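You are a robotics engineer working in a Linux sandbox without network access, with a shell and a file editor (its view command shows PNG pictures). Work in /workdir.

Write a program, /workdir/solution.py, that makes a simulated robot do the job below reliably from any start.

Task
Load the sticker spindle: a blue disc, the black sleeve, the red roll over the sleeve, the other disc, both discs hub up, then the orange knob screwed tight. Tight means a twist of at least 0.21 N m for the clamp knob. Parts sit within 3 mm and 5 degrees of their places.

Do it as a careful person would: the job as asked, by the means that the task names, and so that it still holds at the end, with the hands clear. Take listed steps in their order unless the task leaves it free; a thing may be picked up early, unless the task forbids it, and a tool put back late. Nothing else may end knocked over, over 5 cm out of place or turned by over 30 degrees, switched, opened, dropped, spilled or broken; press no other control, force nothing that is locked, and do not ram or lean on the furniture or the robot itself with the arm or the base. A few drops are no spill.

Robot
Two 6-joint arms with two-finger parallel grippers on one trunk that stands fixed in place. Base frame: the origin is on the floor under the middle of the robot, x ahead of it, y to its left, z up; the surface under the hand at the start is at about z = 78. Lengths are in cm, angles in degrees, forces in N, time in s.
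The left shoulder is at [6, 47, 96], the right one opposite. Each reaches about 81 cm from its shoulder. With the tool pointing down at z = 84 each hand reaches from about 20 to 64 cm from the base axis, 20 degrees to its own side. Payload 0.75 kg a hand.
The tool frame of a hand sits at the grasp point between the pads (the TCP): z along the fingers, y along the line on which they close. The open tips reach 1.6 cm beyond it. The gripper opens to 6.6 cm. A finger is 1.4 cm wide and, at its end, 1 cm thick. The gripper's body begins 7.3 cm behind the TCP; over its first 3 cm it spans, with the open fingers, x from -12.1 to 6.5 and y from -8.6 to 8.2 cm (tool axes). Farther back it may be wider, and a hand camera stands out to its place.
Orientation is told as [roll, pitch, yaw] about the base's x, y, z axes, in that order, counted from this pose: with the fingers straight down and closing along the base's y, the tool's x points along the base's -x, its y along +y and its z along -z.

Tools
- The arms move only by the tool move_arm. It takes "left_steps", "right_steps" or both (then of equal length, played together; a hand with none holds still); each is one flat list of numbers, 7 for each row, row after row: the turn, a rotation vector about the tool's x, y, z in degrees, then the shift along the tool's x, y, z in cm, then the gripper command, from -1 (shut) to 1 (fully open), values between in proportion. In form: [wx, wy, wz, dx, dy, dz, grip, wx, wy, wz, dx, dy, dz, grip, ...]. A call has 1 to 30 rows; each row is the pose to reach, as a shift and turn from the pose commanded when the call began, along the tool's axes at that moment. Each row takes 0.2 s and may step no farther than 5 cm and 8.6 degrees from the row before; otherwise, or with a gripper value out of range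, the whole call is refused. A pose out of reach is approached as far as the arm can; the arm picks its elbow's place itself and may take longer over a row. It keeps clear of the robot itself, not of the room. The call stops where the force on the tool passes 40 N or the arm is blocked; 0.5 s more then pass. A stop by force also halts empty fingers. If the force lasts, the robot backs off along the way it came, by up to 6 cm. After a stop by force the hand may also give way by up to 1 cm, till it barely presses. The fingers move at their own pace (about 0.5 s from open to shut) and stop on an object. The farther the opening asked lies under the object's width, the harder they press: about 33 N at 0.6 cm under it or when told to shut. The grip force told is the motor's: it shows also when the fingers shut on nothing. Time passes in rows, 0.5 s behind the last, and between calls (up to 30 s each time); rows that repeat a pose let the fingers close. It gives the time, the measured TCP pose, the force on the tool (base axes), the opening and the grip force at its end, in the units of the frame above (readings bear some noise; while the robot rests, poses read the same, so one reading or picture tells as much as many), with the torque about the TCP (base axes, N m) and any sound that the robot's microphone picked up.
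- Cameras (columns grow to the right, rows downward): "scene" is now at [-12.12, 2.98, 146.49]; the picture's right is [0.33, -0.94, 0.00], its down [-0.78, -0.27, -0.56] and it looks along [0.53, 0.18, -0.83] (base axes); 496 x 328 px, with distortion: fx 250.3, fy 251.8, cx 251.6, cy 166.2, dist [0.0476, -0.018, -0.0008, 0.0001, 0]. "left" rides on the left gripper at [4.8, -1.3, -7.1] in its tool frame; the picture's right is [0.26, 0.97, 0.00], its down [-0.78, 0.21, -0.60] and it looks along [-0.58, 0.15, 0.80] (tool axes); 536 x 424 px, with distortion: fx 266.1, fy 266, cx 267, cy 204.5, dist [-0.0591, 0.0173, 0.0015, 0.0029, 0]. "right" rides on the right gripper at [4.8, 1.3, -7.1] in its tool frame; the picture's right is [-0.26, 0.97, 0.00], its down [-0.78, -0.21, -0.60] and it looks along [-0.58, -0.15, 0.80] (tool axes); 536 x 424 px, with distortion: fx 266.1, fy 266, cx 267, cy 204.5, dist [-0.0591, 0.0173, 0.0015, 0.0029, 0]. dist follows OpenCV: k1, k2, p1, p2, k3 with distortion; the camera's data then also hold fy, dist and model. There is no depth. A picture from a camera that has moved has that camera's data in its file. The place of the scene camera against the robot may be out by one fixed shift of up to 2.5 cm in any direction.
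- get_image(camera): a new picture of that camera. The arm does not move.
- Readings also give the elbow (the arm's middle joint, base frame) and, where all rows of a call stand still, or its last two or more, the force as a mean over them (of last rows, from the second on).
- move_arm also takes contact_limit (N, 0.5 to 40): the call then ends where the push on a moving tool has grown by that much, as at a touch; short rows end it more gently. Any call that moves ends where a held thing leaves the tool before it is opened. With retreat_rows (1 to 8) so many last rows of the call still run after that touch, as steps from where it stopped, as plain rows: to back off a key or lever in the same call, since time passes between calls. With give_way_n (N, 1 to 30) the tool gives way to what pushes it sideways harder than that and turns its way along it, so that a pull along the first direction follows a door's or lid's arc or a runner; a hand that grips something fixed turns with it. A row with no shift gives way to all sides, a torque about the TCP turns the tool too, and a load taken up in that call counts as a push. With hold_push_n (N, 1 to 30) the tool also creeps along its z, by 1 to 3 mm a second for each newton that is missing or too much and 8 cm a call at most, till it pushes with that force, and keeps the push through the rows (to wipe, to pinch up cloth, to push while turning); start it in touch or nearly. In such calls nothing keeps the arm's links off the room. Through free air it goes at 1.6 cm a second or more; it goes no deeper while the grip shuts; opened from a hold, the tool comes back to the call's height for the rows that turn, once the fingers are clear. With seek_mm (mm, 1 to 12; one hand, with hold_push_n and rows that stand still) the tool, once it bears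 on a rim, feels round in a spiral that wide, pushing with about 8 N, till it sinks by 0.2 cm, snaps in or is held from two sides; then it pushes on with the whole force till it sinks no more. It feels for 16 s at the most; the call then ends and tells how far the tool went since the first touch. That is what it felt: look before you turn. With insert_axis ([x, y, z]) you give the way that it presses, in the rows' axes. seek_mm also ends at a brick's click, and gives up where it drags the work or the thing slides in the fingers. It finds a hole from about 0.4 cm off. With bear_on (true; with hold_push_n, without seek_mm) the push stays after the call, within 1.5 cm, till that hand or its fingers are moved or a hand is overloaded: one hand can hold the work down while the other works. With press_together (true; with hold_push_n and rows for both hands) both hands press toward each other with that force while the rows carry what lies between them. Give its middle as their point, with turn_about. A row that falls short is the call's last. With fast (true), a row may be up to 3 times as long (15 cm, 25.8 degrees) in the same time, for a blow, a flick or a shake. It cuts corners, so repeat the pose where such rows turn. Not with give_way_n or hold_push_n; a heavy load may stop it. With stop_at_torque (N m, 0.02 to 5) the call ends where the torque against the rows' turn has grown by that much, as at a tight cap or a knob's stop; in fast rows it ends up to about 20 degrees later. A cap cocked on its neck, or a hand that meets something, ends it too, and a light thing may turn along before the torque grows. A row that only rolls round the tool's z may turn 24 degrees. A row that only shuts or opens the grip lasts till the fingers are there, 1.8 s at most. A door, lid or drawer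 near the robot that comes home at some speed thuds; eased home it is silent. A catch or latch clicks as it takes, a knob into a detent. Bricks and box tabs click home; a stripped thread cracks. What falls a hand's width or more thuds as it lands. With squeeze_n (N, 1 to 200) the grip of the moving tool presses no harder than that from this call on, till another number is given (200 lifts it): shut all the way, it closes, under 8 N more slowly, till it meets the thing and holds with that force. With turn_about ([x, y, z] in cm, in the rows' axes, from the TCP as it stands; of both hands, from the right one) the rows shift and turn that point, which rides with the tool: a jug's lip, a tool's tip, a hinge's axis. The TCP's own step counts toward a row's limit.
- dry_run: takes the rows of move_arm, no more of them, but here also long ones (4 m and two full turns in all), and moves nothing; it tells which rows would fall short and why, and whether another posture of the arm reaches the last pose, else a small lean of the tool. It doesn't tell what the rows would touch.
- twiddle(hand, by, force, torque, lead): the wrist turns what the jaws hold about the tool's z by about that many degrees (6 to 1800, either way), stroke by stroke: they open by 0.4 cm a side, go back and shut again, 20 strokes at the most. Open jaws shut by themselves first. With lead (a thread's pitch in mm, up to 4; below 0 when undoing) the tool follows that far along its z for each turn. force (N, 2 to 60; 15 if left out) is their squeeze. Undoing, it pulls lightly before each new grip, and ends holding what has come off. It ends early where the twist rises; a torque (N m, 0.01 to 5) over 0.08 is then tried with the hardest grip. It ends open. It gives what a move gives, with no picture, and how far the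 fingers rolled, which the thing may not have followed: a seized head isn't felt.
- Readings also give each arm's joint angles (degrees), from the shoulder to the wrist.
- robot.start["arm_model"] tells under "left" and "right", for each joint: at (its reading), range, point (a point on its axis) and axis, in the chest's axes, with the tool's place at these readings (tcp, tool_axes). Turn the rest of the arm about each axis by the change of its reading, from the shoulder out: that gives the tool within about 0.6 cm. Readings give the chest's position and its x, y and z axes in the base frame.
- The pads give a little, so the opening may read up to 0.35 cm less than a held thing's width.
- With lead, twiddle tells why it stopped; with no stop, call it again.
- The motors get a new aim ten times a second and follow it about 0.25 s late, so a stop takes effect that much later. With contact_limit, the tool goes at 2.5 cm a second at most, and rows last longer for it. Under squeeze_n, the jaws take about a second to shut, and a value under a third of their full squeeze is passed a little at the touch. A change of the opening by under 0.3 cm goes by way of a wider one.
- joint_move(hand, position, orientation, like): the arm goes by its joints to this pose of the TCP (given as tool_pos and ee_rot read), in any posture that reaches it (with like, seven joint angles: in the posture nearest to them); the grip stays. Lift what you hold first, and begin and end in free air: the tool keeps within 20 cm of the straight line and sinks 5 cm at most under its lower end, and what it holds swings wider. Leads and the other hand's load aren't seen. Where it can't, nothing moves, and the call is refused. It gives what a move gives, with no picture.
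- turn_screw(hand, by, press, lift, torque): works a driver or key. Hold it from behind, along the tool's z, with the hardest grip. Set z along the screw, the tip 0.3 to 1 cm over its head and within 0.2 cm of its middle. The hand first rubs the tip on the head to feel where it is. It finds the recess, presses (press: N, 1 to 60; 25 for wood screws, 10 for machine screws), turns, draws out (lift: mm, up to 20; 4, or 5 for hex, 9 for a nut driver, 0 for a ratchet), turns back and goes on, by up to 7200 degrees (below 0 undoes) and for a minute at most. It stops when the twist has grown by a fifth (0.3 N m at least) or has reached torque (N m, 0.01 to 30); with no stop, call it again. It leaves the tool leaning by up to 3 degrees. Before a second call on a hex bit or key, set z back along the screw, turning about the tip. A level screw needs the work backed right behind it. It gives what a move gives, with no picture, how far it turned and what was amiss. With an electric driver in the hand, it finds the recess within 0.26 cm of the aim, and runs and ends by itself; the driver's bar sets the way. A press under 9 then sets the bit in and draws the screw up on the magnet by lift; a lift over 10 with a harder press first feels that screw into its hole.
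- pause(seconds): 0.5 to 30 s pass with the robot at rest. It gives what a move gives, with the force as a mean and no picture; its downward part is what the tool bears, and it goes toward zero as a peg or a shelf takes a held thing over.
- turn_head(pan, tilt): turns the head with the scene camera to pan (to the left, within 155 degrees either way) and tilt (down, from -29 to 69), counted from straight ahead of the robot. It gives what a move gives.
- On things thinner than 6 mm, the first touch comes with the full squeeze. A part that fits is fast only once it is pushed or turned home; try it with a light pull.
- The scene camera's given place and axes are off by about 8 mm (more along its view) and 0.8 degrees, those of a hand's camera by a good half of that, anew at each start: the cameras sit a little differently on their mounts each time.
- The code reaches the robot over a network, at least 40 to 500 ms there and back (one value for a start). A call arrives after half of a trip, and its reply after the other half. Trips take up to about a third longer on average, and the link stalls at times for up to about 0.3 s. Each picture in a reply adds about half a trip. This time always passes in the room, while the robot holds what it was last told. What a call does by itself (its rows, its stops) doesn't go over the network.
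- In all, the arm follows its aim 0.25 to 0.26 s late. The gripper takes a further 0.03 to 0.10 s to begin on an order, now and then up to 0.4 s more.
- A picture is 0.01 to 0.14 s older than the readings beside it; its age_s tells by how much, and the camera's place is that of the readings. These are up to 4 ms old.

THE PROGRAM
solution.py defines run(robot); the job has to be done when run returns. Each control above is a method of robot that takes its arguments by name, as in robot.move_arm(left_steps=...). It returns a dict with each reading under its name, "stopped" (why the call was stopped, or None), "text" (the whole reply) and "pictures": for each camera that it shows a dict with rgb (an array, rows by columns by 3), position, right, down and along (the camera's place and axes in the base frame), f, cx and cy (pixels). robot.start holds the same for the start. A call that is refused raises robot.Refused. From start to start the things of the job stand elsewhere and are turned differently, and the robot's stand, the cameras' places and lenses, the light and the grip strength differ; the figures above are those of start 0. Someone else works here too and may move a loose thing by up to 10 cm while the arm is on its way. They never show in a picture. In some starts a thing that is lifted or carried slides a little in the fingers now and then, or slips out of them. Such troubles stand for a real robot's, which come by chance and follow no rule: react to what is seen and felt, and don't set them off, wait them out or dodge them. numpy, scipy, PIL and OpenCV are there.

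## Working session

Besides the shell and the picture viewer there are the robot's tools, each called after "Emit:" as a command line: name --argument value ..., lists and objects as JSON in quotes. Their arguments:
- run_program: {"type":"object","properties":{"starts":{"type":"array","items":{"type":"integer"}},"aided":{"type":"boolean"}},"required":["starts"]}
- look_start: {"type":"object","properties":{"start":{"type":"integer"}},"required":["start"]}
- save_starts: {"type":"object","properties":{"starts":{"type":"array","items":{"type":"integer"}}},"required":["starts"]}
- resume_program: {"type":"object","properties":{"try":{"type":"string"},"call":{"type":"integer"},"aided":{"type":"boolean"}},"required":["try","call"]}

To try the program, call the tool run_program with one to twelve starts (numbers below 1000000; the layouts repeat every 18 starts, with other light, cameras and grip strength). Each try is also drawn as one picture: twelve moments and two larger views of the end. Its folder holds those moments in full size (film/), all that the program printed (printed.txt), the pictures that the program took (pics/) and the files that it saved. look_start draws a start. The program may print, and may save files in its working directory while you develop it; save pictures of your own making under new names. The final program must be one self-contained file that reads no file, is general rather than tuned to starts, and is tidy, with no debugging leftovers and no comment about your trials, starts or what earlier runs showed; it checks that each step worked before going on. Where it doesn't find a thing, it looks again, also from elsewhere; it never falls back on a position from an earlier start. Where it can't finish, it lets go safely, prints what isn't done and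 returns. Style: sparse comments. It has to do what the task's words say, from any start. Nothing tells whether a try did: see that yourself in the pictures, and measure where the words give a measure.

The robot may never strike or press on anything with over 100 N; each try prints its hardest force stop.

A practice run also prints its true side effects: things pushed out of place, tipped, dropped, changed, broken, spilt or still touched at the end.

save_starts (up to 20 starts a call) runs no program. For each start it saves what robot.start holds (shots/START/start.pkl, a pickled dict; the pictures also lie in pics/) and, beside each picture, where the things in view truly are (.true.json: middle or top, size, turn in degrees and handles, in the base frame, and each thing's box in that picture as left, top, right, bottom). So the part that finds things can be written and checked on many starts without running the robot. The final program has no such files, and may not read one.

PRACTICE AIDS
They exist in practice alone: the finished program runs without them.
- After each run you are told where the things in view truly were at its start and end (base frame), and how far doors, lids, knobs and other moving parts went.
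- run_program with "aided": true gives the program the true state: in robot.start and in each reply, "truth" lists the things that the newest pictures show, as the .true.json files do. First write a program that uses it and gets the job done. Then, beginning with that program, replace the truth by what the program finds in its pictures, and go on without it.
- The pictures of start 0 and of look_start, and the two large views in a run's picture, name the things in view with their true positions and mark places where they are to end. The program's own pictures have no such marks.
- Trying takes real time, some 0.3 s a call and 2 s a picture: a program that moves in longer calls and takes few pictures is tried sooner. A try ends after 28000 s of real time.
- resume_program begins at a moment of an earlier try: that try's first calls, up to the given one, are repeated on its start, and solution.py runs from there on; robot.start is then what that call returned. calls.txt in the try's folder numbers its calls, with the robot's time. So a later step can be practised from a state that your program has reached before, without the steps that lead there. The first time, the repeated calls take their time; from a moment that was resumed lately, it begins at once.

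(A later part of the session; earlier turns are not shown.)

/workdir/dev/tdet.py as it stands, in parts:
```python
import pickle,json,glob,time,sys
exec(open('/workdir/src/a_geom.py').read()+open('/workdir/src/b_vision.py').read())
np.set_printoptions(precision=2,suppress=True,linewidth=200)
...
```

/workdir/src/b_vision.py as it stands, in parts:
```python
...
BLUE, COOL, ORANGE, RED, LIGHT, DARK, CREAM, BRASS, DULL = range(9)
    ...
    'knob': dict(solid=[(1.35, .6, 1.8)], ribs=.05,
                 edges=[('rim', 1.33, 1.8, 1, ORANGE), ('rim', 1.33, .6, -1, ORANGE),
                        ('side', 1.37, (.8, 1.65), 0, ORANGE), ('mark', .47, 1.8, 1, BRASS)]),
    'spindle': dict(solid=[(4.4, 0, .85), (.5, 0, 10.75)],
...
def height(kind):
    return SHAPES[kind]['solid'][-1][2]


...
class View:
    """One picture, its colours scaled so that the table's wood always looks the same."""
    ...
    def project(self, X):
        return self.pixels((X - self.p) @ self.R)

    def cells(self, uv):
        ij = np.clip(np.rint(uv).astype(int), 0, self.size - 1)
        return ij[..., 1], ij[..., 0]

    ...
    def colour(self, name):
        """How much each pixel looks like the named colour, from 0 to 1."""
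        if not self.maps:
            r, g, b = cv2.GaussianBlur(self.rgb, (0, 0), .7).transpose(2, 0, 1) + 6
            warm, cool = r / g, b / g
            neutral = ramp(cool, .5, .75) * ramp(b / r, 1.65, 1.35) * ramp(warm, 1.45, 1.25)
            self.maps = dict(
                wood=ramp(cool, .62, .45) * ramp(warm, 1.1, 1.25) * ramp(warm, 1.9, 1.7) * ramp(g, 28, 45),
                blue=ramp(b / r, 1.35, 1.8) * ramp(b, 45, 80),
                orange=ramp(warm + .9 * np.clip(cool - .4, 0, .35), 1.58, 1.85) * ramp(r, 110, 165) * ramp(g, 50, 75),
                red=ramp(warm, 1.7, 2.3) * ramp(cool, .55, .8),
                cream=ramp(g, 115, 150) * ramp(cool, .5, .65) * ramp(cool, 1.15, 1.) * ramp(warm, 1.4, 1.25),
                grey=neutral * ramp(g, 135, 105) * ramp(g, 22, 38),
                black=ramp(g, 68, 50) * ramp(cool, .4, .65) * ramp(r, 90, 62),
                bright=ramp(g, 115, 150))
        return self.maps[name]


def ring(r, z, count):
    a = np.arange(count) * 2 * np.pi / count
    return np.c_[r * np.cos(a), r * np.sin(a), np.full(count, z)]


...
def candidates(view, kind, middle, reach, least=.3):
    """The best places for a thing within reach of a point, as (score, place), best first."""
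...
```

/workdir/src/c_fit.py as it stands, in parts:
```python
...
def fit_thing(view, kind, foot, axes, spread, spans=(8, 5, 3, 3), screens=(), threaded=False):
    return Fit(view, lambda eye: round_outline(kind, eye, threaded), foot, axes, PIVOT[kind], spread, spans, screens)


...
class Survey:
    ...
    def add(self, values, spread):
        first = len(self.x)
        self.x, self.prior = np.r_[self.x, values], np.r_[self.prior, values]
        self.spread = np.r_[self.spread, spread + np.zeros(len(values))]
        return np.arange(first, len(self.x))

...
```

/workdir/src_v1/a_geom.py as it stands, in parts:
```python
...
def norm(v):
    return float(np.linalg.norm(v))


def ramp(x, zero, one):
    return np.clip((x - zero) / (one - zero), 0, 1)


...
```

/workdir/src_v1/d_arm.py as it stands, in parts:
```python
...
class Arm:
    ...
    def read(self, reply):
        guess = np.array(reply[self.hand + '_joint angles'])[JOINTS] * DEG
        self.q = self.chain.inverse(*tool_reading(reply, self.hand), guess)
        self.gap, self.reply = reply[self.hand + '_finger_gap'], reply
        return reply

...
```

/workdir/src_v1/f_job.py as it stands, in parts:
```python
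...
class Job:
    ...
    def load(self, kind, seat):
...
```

```bash
cd /workdir && python - <<'E'
s=open('src/b_vision.py').read()
s=s.replace("""edges=[('rim', 1.33, 1.8, 1, ORANGE), ('rim', 1.33, .6, -1, ORANGE),
                        ('side', 1.37, (.8, 1.65), 0, ORANGE), ('mark', .47, 1.8, 1, BRASS)]""","""edges=[('rim', 1.3, 1.8, 1, ORANGE), ('rim', 1.33, .57, -1, ORANGE),
                        ('side', 1.36, (.8, 1.65), 0, ORANGE), ('mark', .457, 1.8, 1, BRASS)]""")
open('src/b_vision.py','w').write(s)
E
cat > dev/tsl.py <<'E'
import pickle,sys
exec(''.join(open(f'/workdir/src/{n}.py').read() for n in ('a_geom','b_vision','c_fit')))
np.set_printoptions(precision=2,suppress=True,linewidth=200)
A=pickle.load(open('/workdir/dev/fits013.pkl','rb')); kind=sys.argv[1]
S=[o for o in A if o['kind']==kind and o['state']=='loose' and not o['inhand']]
done=set(); out=[]
for o in A:
    prev=[s for s in S if s['run']==o['run'] and s['call']<=o['call']]; nxt=[s for s in S if s['run']==o['run'] and s['call']>=o['call']]
    if o['inhand'] or (o['run'],o['call']) in done or not prev or not nxt: continue
    done.add((o['run'],o['call'])); foot=prev[-1]['foot']
    v=View(o['pic']); v.p,v.R=o['vp'],o['vR']; v.blind=o['blind']
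    f=fit_thing(v,kind,foot,np.eye(3),(1,1,.3,.02,.02,.01))
    if f.cover<.6: continue
    C=candidates(v,kind,foot,12,.2); uv=v.project(foot+ring(.85,height(kind),8))
    s=' '.join('%.2f@%.1f(q%.2f)'%(sc,norm(p-foot),fit_thing(v,kind,p,np.eye(3),(1,1,.3,.02,.02,.01)).quality) for sc,p in C)
    print(o['run'][4:],o['call'],'q %.2f'%f.quality,'top',np.median(v.rgb[v.cells(uv)],0).astype(int),s)
E
python dev/tsl.py sleeve
```

```text
start14 8 q 1.00 top [74 78 81] 0.79@0.7(q1.00) 0.34@1.4(q0.37) 0.29@5.4(q0.12) 0.21@2.9(q0.16)
start14 15 q 1.00 top [82 85 85] 0.70@1.1(q1.00) 0.60@0.7(q1.00) 0.38@11.9(q0.25) 0.34@3.5(q0.10)
start14 19 q 1.00 top [47 51 54] 0.95@0.3(q1.00) 0.50@2.2(q0.41) 0.39@6.8(q0.24) 0.34@11.2(q0.03)
start14 21 q 1.00 top [ 95 100 100] 0.52@1.1(q1.00) 0.46@0.8(q1.00) 0.36@3.8(q0.09)
start14 51 q 1.00 top [56 62 64] 0.77@0.6(q1.00) 0.49@11.2(q0.25) 0.45@5.4(q0.33) 0.38@5.4(q0.60)
start14 53 q 1.00 top [38 43 47] 1.00@0.1(q1.00) 0.47@10.8(q0.20) 0.47@1.8(q0.14) 0.38@5.4(q0.30)
start7 15 q 1.00 top [59 62 63] 0.71@0.2(q1.00) 0.26@8.8(q0.15) 0.24@7.6(q0.12)
start7 17 q 1.00 top [48 52 55] 0.45@1.4(q0.11) 0.29@8.2(q0.15)
start7 19 q 1.00 top [70 72 72] 0.32@10.4(q0.13) 0.22@0.2(q1.00)
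start7 21 q 1.00 top [63 67 69] 0.62@0.2(q1.00) 0.35@10.1(q0.18) 0.29@9.2(q0.24)
start7 61 q 1.00 top [42 47 48] 0.92@0.3(q1.00) 0.44@8.7(q0.18) 0.43@1.8(q0.11) 0.34@6.1(q0.18)
start7 63 q 1.00 top [43 47 48] 0.91@0.5(q1.00) 0.52@1.8(q0.17) 0.37@6.6(q0.23) 0.26@8.6(q0.14)
start9 6 q 1.00 top [76 80 84] 0.83@0.6(q1.00) 0.30@11.4(q0.22) 0.29@2.5(q0.17) 0.24@7.6(q0.19)
start9 10 q 1.00 top [80 84 89] 0.78@0.9(q1.00) 0.39@1.2(q1.00) 0.28@11.9(q0.05) 0.28@3.0(q0.25)
start9 12 q 1.00 top [81 84 90] 0.88@0.6(q1.00) 0.33@1.5(q0.39) 0.33@3.0(q0.17) 0.30@8.1(q0.24)
start9 19 q 1.00 top [51 57 62] 0.78@0.5(q1.00) 0.40@11.8(q0.06) 0.22@8.1(q0.11) 0.22@8.4(q0.14)
start9 52 q 1.00 top [81 84 90] 0.84@0.5(q1.00) 0.31@2.9(q0.11) 0.30@7.9(q0.17) 0.29@6.1(q0.08)
start9 54 q 1.00 top [69 72 77] 0.76@0.5(q1.00) 0.33@8.3(q0.16) 0.27@8.0(q0.20) 0.26@8.9(q0.16)
start9 56 q 1.00 top [53 58 63] 0.99@0.4(q1.00) 0.50@8.3(q0.30) 0.37@1.8(q0.36) 0.29@8.7(q0.16)
start5 6 q 1.00 top [52 57 63] 0.84@0.5(q1.00) 0.38@10.2(q0.14) 0.36@7.8(q0.14) 0.32@11.9(q0.25)
start5 10 q 1.00 top [55 59 64] 0.79@0.2(q1.00) 0.52@1.9(q0.33) 0.27@2.8(q0.29) 0.23@11.5(q0.13)
start5 12 q 1.00 top [50 55 60] 0.89@0.3(q1.00) 0.46@1.5(q0.22) 0.33@2.9(q0.15) 0.25@11.8(q0.15)
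start5 15 q 1.00 top [54 55 55] 0.89@0.3(q1.00) 0.53@3.0(q0.30) 0.40@1.9(q1.00) 0.30@4.4(q0.38)
start5 19 q 0.83 top [58 61 66] 0.91@0.5(q0.83) 0.57@2.8(q0.41) 0.43@1.7(q0.83) 0.35@3.9(q0.40)
start5 21 q 1.00 top [56 58 61] 0.95@0.6(q1.00) 0.52@3.0(q0.34) 0.46@3.1(q0.44) 0.30@5.7(q0.17)
start5 51 q 1.00 top [49 53 60] 0.89@0.2(q1.00) 0.57@11.9(q0.18) 0.41@1.8(q0.23) 0.33@2.7(q0.16)
start5 53 q 1.00 top [60 67 73] 0.59@10.4(q0.18) 0.58@0.5(q1.00) 0.43@10.8(q0.16) 0.33@1.7(q0.10)
start5 59 q 0.08 top [133  89  24] 0.79@11.4(q0.38) 0.54@6.2(q0.82) 0.41@11.1(q0.14) 0.38@11.9(q0.20)
start5 64 q 0.08 top [120  78  15] 0.82@10.4(q0.24) 0.76@7.2(q1.00) 0.50@9.3(q0.23) 0.25@5.0(q0.24)
start5 66 q 1.00 top [60 66 71] 0.66@10.3(q0.18) 0.65@0.6(q1.00) 0.45@11.5(q0.22) 0.40@11.7(q0.26)
start5 72 q 1.00 top [54 59 64] 0.76@0.6(q1.00) 0.66@11.9(q0.41) 0.47@9.9(q0.27) 0.34@9.8(q0.13)
start5 74 q 1.00 top [60 66 71] 0.61@10.0(q0.17) 0.57@0.6(q1.00) 0.47@11.4(q0.20) 0.41@11.7(q0.30)
start5 80 q 1.00 top [55 60 66] 0.75@0.6(q1.00) 0.53@10.0(q0.33) 0.50@11.9(q0.30) 0.31@9.7(q0.14)
start5 82 q 1.00 top [60 65 70] 0.62@10.3(q0.21) 0.60@0.6(q1.00) 0.41@11.5(q0.21) 0.38@11.8(q0.25)
start5 84 q 1.00 top [50 57 62] 0.77@0.6(q1.00) 0.56@10.0(q0.13) 0.41@2.6(q0.20) 0.35@9.8(q0.08)
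```

```bash
cd /workdir && python - <<'E'
s=open('src/b_vision.py').read()
s=s.replace("black=ramp(g, 68, 50) * ramp(cool, .4, .65) * ramp(r, 90, 62),\n                bright=ramp(g, 115, 150))","black=ramp(g, 125, 95) * ramp(cool, .45, .72) * ramp(warm, 1.55, 1.3) * ramp(b / r, 1.7, 1.4))")
open('src/b_vision.py','w').write(s)
E
python dev/tsl.py sleeve | cut -c1-110; python dev/tdet.py | sed -E 's/\| di[^|]*//; s/\| ro[^|]*//; s/\| kn[^|]*//'
```

```text
start14 8 q 1.00 top [74 78 81] 0.87@0.2(q1.00) 0.31@5.1(q0.05) 0.29@2.0(q0.18) 0.29@2.3(q0.07)
start14 15 q 1.00 top [82 85 85] 0.71@0.4(q1.00) 0.37@11.9(q0.25) 0.35@5.8(q0.29) 0.31@11.6(q0.32)
start14 19 q 1.00 top [47 51 54] 1.00@0.1(q1.00) 0.51@2.4(q0.41) 0.39@11.0(q0.14) 0.25@4.6(q0.11)
start14 21 q 1.00 top [ 95 100 100] 0.47@0.5(q1.00) 0.32@11.7(q0.22) 0.28@2.4(q0.15) 0.25@11.9(q0.77)
start14 51 q 1.00 top [56 62 64] 1.00@0.1(q1.00) 0.51@11.2(q0.34) 0.44@5.4(q0.33) 0.41@1.8(q0.18)
start14 53 q 1.00 top [38 43 47] 1.00@0.1(q1.00) 0.47@11.2(q0.28) 0.40@1.8(q0.14) 0.37@6.1(q0.24)
start7 15 q 1.00 top [59 62 63] 0.94@0.3(q1.00) 0.33@9.1(q0.24) 0.30@2.4(q0.14) 0.30@9.6(q0.18)
start7 17 q 1.00 top [48 52 55] 0.29@7.2(q0.09) 0.29@7.2(q0.16) 0.27@9.6(q0.11) 0.22@0.6(q0.30)
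start7 19 q 1.00 top [70 72 72] 0.47@11.8(q0.39) 0.38@10.5(q0.23) 0.32@11.3(q0.10) 0.25@9.7(q0.19)
start7 21 q 1.00 top [63 67 69] 0.87@0.3(q1.00) 0.40@10.0(q0.19) 0.33@4.7(q0.20) 0.32@9.1(q0.26)
start7 61 q 1.00 top [42 47 48] 1.00@0.0(q1.00) 0.55@6.7(q0.13) 0.52@9.7(q0.39) 0.50@9.0(q0.18)
start7 63 q 1.00 top [43 47 48] 0.92@0.5(q1.00) 0.48@1.8(q0.15) 0.39@8.5(q0.22) 0.37@6.0(q0.21)
start9 6 q 1.00 top [76 80 84] 0.97@0.2(q1.00) 0.38@1.7(q0.23) 0.32@2.8(q0.18) 0.30@8.7(q0.28)
start9 10 q 1.00 top [80 84 89] 0.85@0.2(q1.00) 0.31@2.7(q0.21) 0.28@8.9(q0.25) 0.25@1.8(q0.33)
start9 12 q 1.00 top [81 84 90] 0.91@0.2(q1.00) 0.37@2.3(q0.39) 0.36@2.0(q0.14) 0.28@8.6(q0.15)
start9 19 q 1.00 top [51 57 62] 0.99@0.5(q1.00) 0.33@2.9(q0.13) 0.28@8.5(q0.11) 0.25@8.5(q0.16)
start9 52 q 1.00 top [81 84 90] 0.90@0.2(q1.00) 0.39@8.6(q0.21) 0.38@12.0(q0.09) 0.38@2.3(q0.40)
start9 54 q 1.00 top [69 72 77] 1.00@0.1(q1.00) 0.70@8.3(q0.24) 0.34@2.2(q0.08) 0.29@8.6(q0.06)
start9 56 q 1.00 top [53 58 63] 0.99@0.1(q1.00) 0.52@8.3(q0.17) 0.45@1.8(q0.32) 0.27@6.6(q0.15)
start5 6 q 1.00 top [52 57 63] 1.00@0.1(q1.00) 0.34@10.9(q0.23) 0.29@7.9(q0.23) 0.28@7.8(q0.14)
start5 10 q 1.00 top [55 59 64] 1.00@0.2(q1.00) 0.45@2.5(q0.17) 0.27@5.1(q0.20) 0.26@2.3(q0.31)
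start5 12 q 1.00 top [50 55 60] 1.00@0.3(q1.00) 0.33@2.4(q0.13) 0.31@5.8(q0.14) 0.31@2.7(q0.16)
start5 15 q 1.00 top [54 55 55] 0.95@0.1(q1.00) 0.47@3.4(q0.32) 0.35@9.4(q0.30) 0.29@11.3(q0.28)
start5 19 q 0.83 top [58 61 66] 0.67@0.5(q0.83) 0.47@1.8(q0.83) 0.45@9.6(q0.23) 0.41@4.2(q0.14)
start5 21 q 1.00 top [56 58 61] 0.58@0.2(q1.00) 0.46@4.0(q0.20) 0.40@9.2(q0.28) 0.31@10.7(q0.13)
start5 51 q 1.00 top [49 53 60] 1.00@0.2(q1.00) 0.84@12.0(q0.36) 0.36@3.6(q0.16) 0.32@4.6(q0.11)
start5 53 q 1.00 top [60 67 73] 1.00@0.1(q1.00) 0.47@11.7(q0.26) 0.32@1.8(q0.10) 0.27@12.0(q0.11)
start5 59 q 0.08 top [133  89  24] 0.89@6.3(q0.82) 0.77@11.4(q0.38) 0.29@8.1(q0.29) 0.26@11.9(q0.17)
start5 64 q 0.08 top [120  78  15] 1.00@6.5(q1.00) 0.34@9.8(q0.14) 0.32@11.6(q0.10) 0.31@6.2(q0.13)
start5 66 q 1.00 top [60 66 71] 1.00@0.1(q1.00) 0.60@10.0(q0.13) 0.36@9.7(q0.15) 0.35@11.5(q0.22)
start5 72 q 1.00 top [54 59 64] 1.00@0.1(q1.00) 0.64@9.7(q0.25) 0.33@2.0(q0.17) 0.31@11.8(q0.16)
start5 74 q 1.00 top [60 66 71] 1.00@0.1(q1.00) 0.65@10.1(q0.23) 0.38@9.8(q0.15) 0.33@11.4(q0.21)
start5 80 q 1.00 top [55 60 66] 1.00@0.1(q1.00) 0.54@9.8(q0.26) 0.35@2.0(q0.26) 0.30@11.8(q0.15)
start5 82 q 1.00 top [60 65 70] 1.00@0.1(q1.00) 0.66@10.1(q0.14) 0.37@9.9(q0.17) 0.33@11.4(q0.10)
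start5 84 q 1.00 top [50 57 62] 1.00@0.1(q1.00) 0.59@10.0(q0.13) 0.29@2.3(q0.16) 0.28@8.0(q0.08)
0  | sl 0.90 [0.46 59,31] [0.46 68,28] [0.46 85,5] | sp 0.65 [0.42 39,23] [0.37 56,-2] [0.37 37,12] 2.4
1  | sl 0.85 [0.50 47,12] [0.48 55,-7] [0.47 85,-1] | sp 0.58 [0.38 57,-8] [0.36 37,14] [0.30 58,20] 2.5
2  | sl 0.79 [0.47 59,7] [0.43 56,40] [0.41 53,9] | sp 0.65 [0.45 61,5] [0.34 68,30] [0.33 53,28] 2.6
3  | sl 0.71 [0.57 58,27] [0.48 61,-2] [0.48 79,5] | sp 0.64 [0.43 82,4] [0.37 51,-5] [0.35 45,15] 2.7
4  | sl 0.79 [0.55 37,16] [0.54 65,27] [0.53 39,21] | sp 0.71 [0.47 38,24] [0.47 83,3] [0.41 38,13] 3.4
5  | sl 0.55 [0.49 82,-9] [0.48 59,4] [0.47 62,-13] | sp 0.58 [0.50 47,-25] [0.35 52,-16] [0.34 26,-9] 3.0
6  | sl 0.62 [0.49 51,11] [0.48 42,28] [0.48 44,20] | sp 0.67 [0.45 31,25] [0.44 45,24] [0.44 54,8] 4.1
7  | sl 0.47 [0.46 52,1] [0.45 69,-7] [0.42 48,14] | sp 0.64 [0.36 58,-11] [0.34 35,5] [0.31 51,10] 2.8
8  | sl 0.69 [0.53 82,12] [0.51 56,17] [0.51 57,25] | sp 0.67 [0.46 57,-11] [0.45 87,0] [0.40 84,14] 2.9
9  | sl 0.88 [0.48 58,7] [0.43 52,15] [0.43 52,27] | sp 0.57 [0.39 40,18] [0.36 59,4] [0.26 57,25] 3.2
10  | sl 0.88 [0.53 80,-4] [0.49 55,9] [0.48 80,-8] | sp 0.71 [0.43 83,-5] [0.40 51,-16] [0.31 46,-26] 2.6
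11  | sl 0.79 [0.46 86,9] [0.45 82,21] [0.43 62,38] | sp 0.70 [0.34 54,0] [0.34 43,29] [0.33 36,15] 2.8
12  | sl 0.87 [0.62 57,24] [0.55 59,25] [0.49 83,16] | sp 0.75 [0.40 49,12] [0.38 57,-5] [0.37 38,20] 2.5
13  | sl 0.82 [0.51 48,0] [0.51 75,20] [0.43 79,5] | sp 0.71 [0.43 50,-2] [0.43 82,8] [0.40 78,23] 2.3
14  | sl 0.61 [0.53 50,30] [0.49 46,-2] [0.45 32,22] | sp [0.73 43,11] [0.48 51,33] [0.39 41,21] [0.37 58,8] 2.8
15  | sl 0.80 [0.55 60,19] [0.50 43,11] [0.48 52,0] | sp 0.70 [0.57 42,14] [0.54 39,25] [0.51 54,-2] 2.7
16  | sl 0.84 [0.64 63,17] [0.49 61,9] [0.48 80,0] | sp 0.73 [0.43 31,8] [0.42 52,-6] [0.40 33,24] 2.3
17  | sl 0.80 [0.48 41,28] [0.45 29,31] 0.43 | sp 0.58 [0.43 29,35] [0.42 41,32] [0.38 81,20] 3.0
18  | sl 0.88 [0.46 82,3] [0.45 56,1] [0.44 36,26] | sp 0.55 [0.34 58,-1] [0.33 38,12] [0.31 65,29] 2.8
19  | sl 0.85 [0.51 45,11] [0.51 82,-4] [0.42 35,8] | sp 0.61 [0.42 35,11] [0.37 54,-11] [0.29 50,1] 2.7
20  | sl 0.67 [0.61 53,-5] 0.56 [0.50 38,15] | sp 0.62 [0.34 55,27] [0.34 37,18] [0.26 77,9] 2.9
21  | sl 0.62 [0.52 79,0] [0.49 45,11] [0.49 76,15] | sp 0.72 [0.49 81,3] [0.48 44,14] [0.47 32,10] 2.4
22  | sl [0.57 57,24] [0.53 37,9] 0.50 [0.49 55,15] | sp 0.74 [0.59 36,24] [0.57 36,12] [0.44 79,4] 2.2
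23  | sl 0.60 [0.49 69,-12] [0.46 49,0] 0.46 | sp 0.55 [0.37 31,15] [0.34 46,-25] [0.34 51,-15] 2.3
24  | sl 0.73 [0.49 48,12] [0.47 78,20] [0.42 40,21] | sp 0.69 [0.47 50,9] [0.40 41,25] [0.40 80,20] 2.5
25  | sl [0.51 45,12] [0.47 46,5] [0.46 84,-4] [0.42 54,19] | sp 0.45 [0.39 48,9] [0.38 33,4] [0.35 56,-11] 2.4
26  | sl 0.80 [0.63 58,13] [0.50 56,7] [0.47 84,-4] | sp 0.69 [0.56 47,6] [0.45 87,0] [0.43 34,12] 2.1
27  | sl 0.92 [0.55 62,33] [0.51 57,34] [0.45 58,6] | sp 0.71 [0.37 61,4] [0.36 40,17] [0.35 54,19] 2.5
28  | sl 0.80 [0.60 53,5] [0.47 81,-4] [0.46 81,-8] | sp 0.72 [0.45 28,-3] [0.44 34,12] [0.38 52,-15] 2.5
29  | sl 0.74 [0.47 43,25] [0.45 82,4] [0.45 65,36] | sp 0.63 [0.41 37,16] [0.39 43,29] [0.35 57,-1] 2.5
30  | sl 0.90 [0.52 48,9] [0.51 63,30] [0.44 46,16] | sp 0.50 [0.35 37,21] [0.33 57,-5] [0.33 49,13] 2.5
31  | sl 0.78 [0.49 76,20] [0.47 42,18] [0.44 79,9] | sp 0.60 [0.41 81,8] [0.41 45,15] [0.40 78,23] 2.1
32  | sl 0.68 0.43 [0.43 60,11] [0.37 40,24] | sp 0.77 [0.36 56,35] [0.34 63,9] [0.30 39,21] 2.4
33  | sl 0.69 [0.67 65,27] [0.51 55,1] [0.47 58,31] | sp 0.68 [0.48 57,0] [0.42 45,16] [0.39 42,27] 2.5
34  | sl 0.68 [0.67 57,15] [0.47 53,22] [0.44 55,7] | sp 0.73 [0.48 32,24] [0.45 30,8] [0.34 50,-5] 2.3
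35  | sl 0.92 [0.52 48,11] [0.47 75,30] [0.46 78,19] | sp 0.70 [0.38 81,19] [0.37 28,34] [0.36 41,32] 2.4
```

```bash
cd /workdir && cat > dev/calls.py <<'E'
import sys,pickle,glob,numpy as np
d=glob.glob(f'/workdir/runs/{sys.argv[1]}*')[0]; L=pickle.load(open(d+'/log.pkl','rb'))
np.set_printoptions(precision=2,suppress=True,linewidth=200)
for i in range(int(sys.argv[2]),min(len(L),int(sys.argv[3])+1)):
    n,k,o=L[i]
    if n!='move_arm': print(i,n,k); continue
    h='left' if 'left_steps' in k else 'right'; r=np.array(k[h+'_steps']).reshape(-1,7)
    print(i,'%.0f'%o['time_s'],h[0],len(r),r[-1],{a:b for a,b in k.items() if 'steps' not in a} or '',o[h+'_tool_pos'],o[h+'_ee_rot'],'F',o[h+'_wrist_force'],'T',o[h+'_ft_torque'],o[h+'_finger_gap'],o[h+'_grasp_force'],(o['stopped'] or '')[:60],[v for kk,v in o.items() if 'sound' in kk] or '')
E
python dev/calls.py 013_start9 211 224; python dev/calls.py 013_start9 244 252; python - <<'E'
import pickle
L=pickle.load(open('/workdir/runs/013_start9/log.pkl','rb')); print(L[218][2]['text']); print(L[218][2].keys())
E
```

```text
211 341 l 10 [ 4.36 10.18 43.05 -2.32  0.33  6.83  1.  ]  [46.65, 8.79, 93.2] [0.4, 3.3, -43.1] F [-9.2, 9.0, -1.2] T [-0.02, -0.15, 0.0] 6.6 0.2  
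212 344 l 8 [-0.54 -0.51 -0.18 -1.36 -0.13  2.95  0.39] {'contact_limit': 15} [47.5, 8.13, 90.03] [0.4, 3.6, -43.0] F [-10.3, 11.0, -1.1] T [0.17, 0.19, 0.0] 4.59 0.0  
213 346 l 8 [   0.      0.   -159.83    0.      0.      0.      0.39]  [47.61, 7.98, 89.95] [0.5, -3.1, 116.0] F [-3.5, 3.8, 0.4] T [0.01, -0.09, 0.02] 4.59 0.0  
214 347 l 2 [ 0.01  1.31  0.03 -0.2   0.22 -1.44  0.39]  [47.27, 8.13, 89.31] [1.0, -3.8, 116.9] F [13.5, -12.4, 0.9] T [0.21, 0.15, 0.0] 4.59 0.1  
215 348 l 2 [ 1.    1.16  0.61  0.12 -0.57 -0.95  0.39]  [47.57, 8.02, 89.97] [0.3, -2.9, 116.3] F [7.9, -7.6, -0.2] T [0.16, 0.18, 0.02] 4.59 0.0  
216 350 l 2 [-1.03 -1.35  0.35 -0.46  0.34  0.51  0.39]  [47.27, 8.19, 89.76] [0.9, -3.6, 115.7] F [11.0, -11.4, 0.0] T [-0.13, -0.25, 0.03] 4.59 0.0  
217 351 l 2 [ 0.  0.  0.  0.  0.  0. -1.] {'squeeze_n': 16} [47.3, 8.53, 89.66] [1.0, -4.0, 115.9] F [2.3, -1.0, 0.5] T [-0.11, -0.15, -0.04] 2.69 14.1  
218 353 l 20 [  0.   0. 319.   0.   0.   0.  -1.] {'stop_at_torque': 0.12} [48.0, 8.64, 89.74] [2.5, -0.6, 45.8] F [12.6, -11.8, 7.7] T [0.19, 0.23, 0.02] 2.64 13.2 stopped in row 6 (left hand): the torque grew by the amount  
219 354 l 2 [ 0.  0.  0.  0.  0.  0. -1.] {'squeeze_n': 200} [48.01, 8.62, 89.75] [2.5, -0.7, 46.3] F [2.9, -2.3, 1.5] T [0.01, -0.04, -0.02] 2.62 23.0  
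220 355 l 2 [ 0.  0.  5.  0.  0.  0. -1.]  [48.02, 8.6, 89.77] [2.6, -0.4, 42.0] F [1.8, 0.2, -1.4] T [0.06, 0.0, 0.08] 2.62 23.0  
221 357 l 2 [ 0.  0.  5.  0.  0.  0. -1.]  [48.08, 8.53, 89.77] [2.5, -0.2, 36.9] F [-9.4, 7.8, -2.0] T [0.17, -0.13, 0.1] 2.62 23.5  
222 358 l 2 [ 0.  0.  5.  0.  0.  0. -1.]  [48.1, 8.49, 89.78] [2.4, 0.0, 31.9] F [-3.4, 2.9, -1.5] T [0.45, 0.17, 0.16] 2.62 23.5  
223 359 l 2 [ 0.  0.  5.  0.  0.  0. -1.]  [48.13, 8.46, 89.74] [2.4, 0.2, 27.0] F [12.8, -13.6, 8.1] T [0.26, 0.28, 0.05] 2.62 23.3  
224 360 l 2 [ 0.  0.  5.  0.  0.  0. -1.]  [48.18, 8.37, 89.78] [2.3, 0.4, 22.1] F [-1.8, 2.2, -3.0] T [0.25, 0.13, 0.18] 2.62 23.0  
244 384 l 2 [0.   0.   0.   0.   0.   0.   0.21]  [47.95, 8.55, 89.73] [-0.7, 2.7, -73.6] F [6.4, -6.6, 2.1] T [0.06, 0.03, 0.02] 4.03 0.1  
245 386 l 9 [   0.      0.   -190.89    0.      0.      0.      0.21]  [47.88, 8.67, 89.44] [0.4, -3.2, 116.5] F [8.0, -7.5, 1.9] T [0.16, 0.16, 0.0] 4.03 0.1  
246 387 l 2 [-0.66 -0.83 -0.03  0.32  0.88  0.45  0.21]  [47.54, 8.05, 89.86] [0.6, -3.0, 117.4] F [-12.4, 11.3, -1.6] T [-0.13, -0.16, 0.0] 4.03 0.1  
247 388 l 2 [ 1.    1.27  0.92 -0.11 -0.06 -1.58  0.21]  [47.49, 8.01, 90.06] [0.4, -3.1, 116.7] F [8.3, -8.4, 1.3] T [0.1, 0.21, 0.02] 4.03 0.1  
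248 389 l 2 [-0.52 -0.07 -0.05 -0.18 -0.12  0.28  0.21]  [47.37, 8.12, 89.66] [0.6, -3.4, 116.3] F [9.6, -10.4, 1.3] T [0.15, 0.12, -0.02] 4.03 0.0  
249 391 l 2 [ 0.  0.  0.  0.  0.  0. -1.] {'squeeze_n': 16} [47.44, 8.27, 89.69] [0.8, -3.4, 116.5] F [-9.0, 7.4, -5.3] T [-0.16, -0.23, -0.02] 2.65 13.9  
250 396 l 20 [  0.     0.   319.67   0.     0.     0.    -1.  ] {'stop_at_torque': 0.12} [47.41, 8.15, 89.6] [-1.4, -2.6, 157.6] F [4.4, -4.0, -0.5] T [-0.35, -0.15, 0.05] 2.64 13.3  
251 398 l 2 [0.   0.   0.   0.   0.   0.   0.21]  [47.46, 8.13, 89.71] [-1.4, -2.6, 157.3] F [-9.2, 8.9, -2.1] T [-0.2, -0.18, 0.01] 4.06 0.1  
252 402 l 15 [   0.      0.   -319.5     0.      0.      0.      0.21]  [47.28, 8.38, 89.44] [0.9, -3.5, 115.9] F [7.5, -6.3, 0.8] T [0.06, 0.02, -0.01] 4.06 0.0  
time_s: 353.2
left_tool_pos: [48.0, 8.64, 89.74]
left_ee_rot: [2.5, -0.6, 45.8]
left_wrist_force: [12.6, -11.8, 7.7]
left_ft_torque: [0.19, 0.23, 0.02]
left_finger_gap: 2.64
left_grasp_force: 13.2
left_joint angles: [42.6, 54.0, 0.0, 34.4, -0.7, 94.2, 88.4]
left_elbow: [26.42, 28.35, 108.77]
right_tool_pos: [19.23, -30.88, 105.02]
right_ee_rot: [-0.9, -1.5, 46.7]
right_wrist_force: [0.2, 0.2, 0.3]
right_ft_torque: [-0.02, -0.02, 0.0]
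right_finger_gap: 6.59
right_grasp_force: 0.1
right_joint angles: [51.5, -29.6, 0.0, 119.7, -1.0, 88.5, 4.8]
right_elbow: [0.42, -54.6, 125.01]
left joints allow a turn about the tool's z of: [260.0, -80.0]
chest position: [-0.01, 0.01, 96.0]
chest axes: [[1.0, 0.0001, 0.0001], [-0.0001, 1.0, 0.0], [-0.0001, 0.0, 1.0]]
head pan, tilt: [0.0, 49.9]
stopped in row 6 (left hand): the torque grew by the amount asked; the commanded pose is now the measured one
dict_keys(['stopped', 'text', 'time_s', 'left_tool_pos', 'left_ee_rot', 'left_wrist_force', 'left_ft_torque', 'left_finger_gap', 'left_grasp_force', 'left_joint angles', 'left_elbow', 'right_tool_pos', 'right_ee_rot', 'right_wrist_force', 'right_ft_torque', 'right_finger_gap', 'right_grasp_force', 'right_joint angles', 'right_elbow', "left joints allow a turn about the tool's z of", 'chest position', 'chest axes', 'head pan, tilt', 'stopped in row 6 (left hand)', 'pictures'])
```

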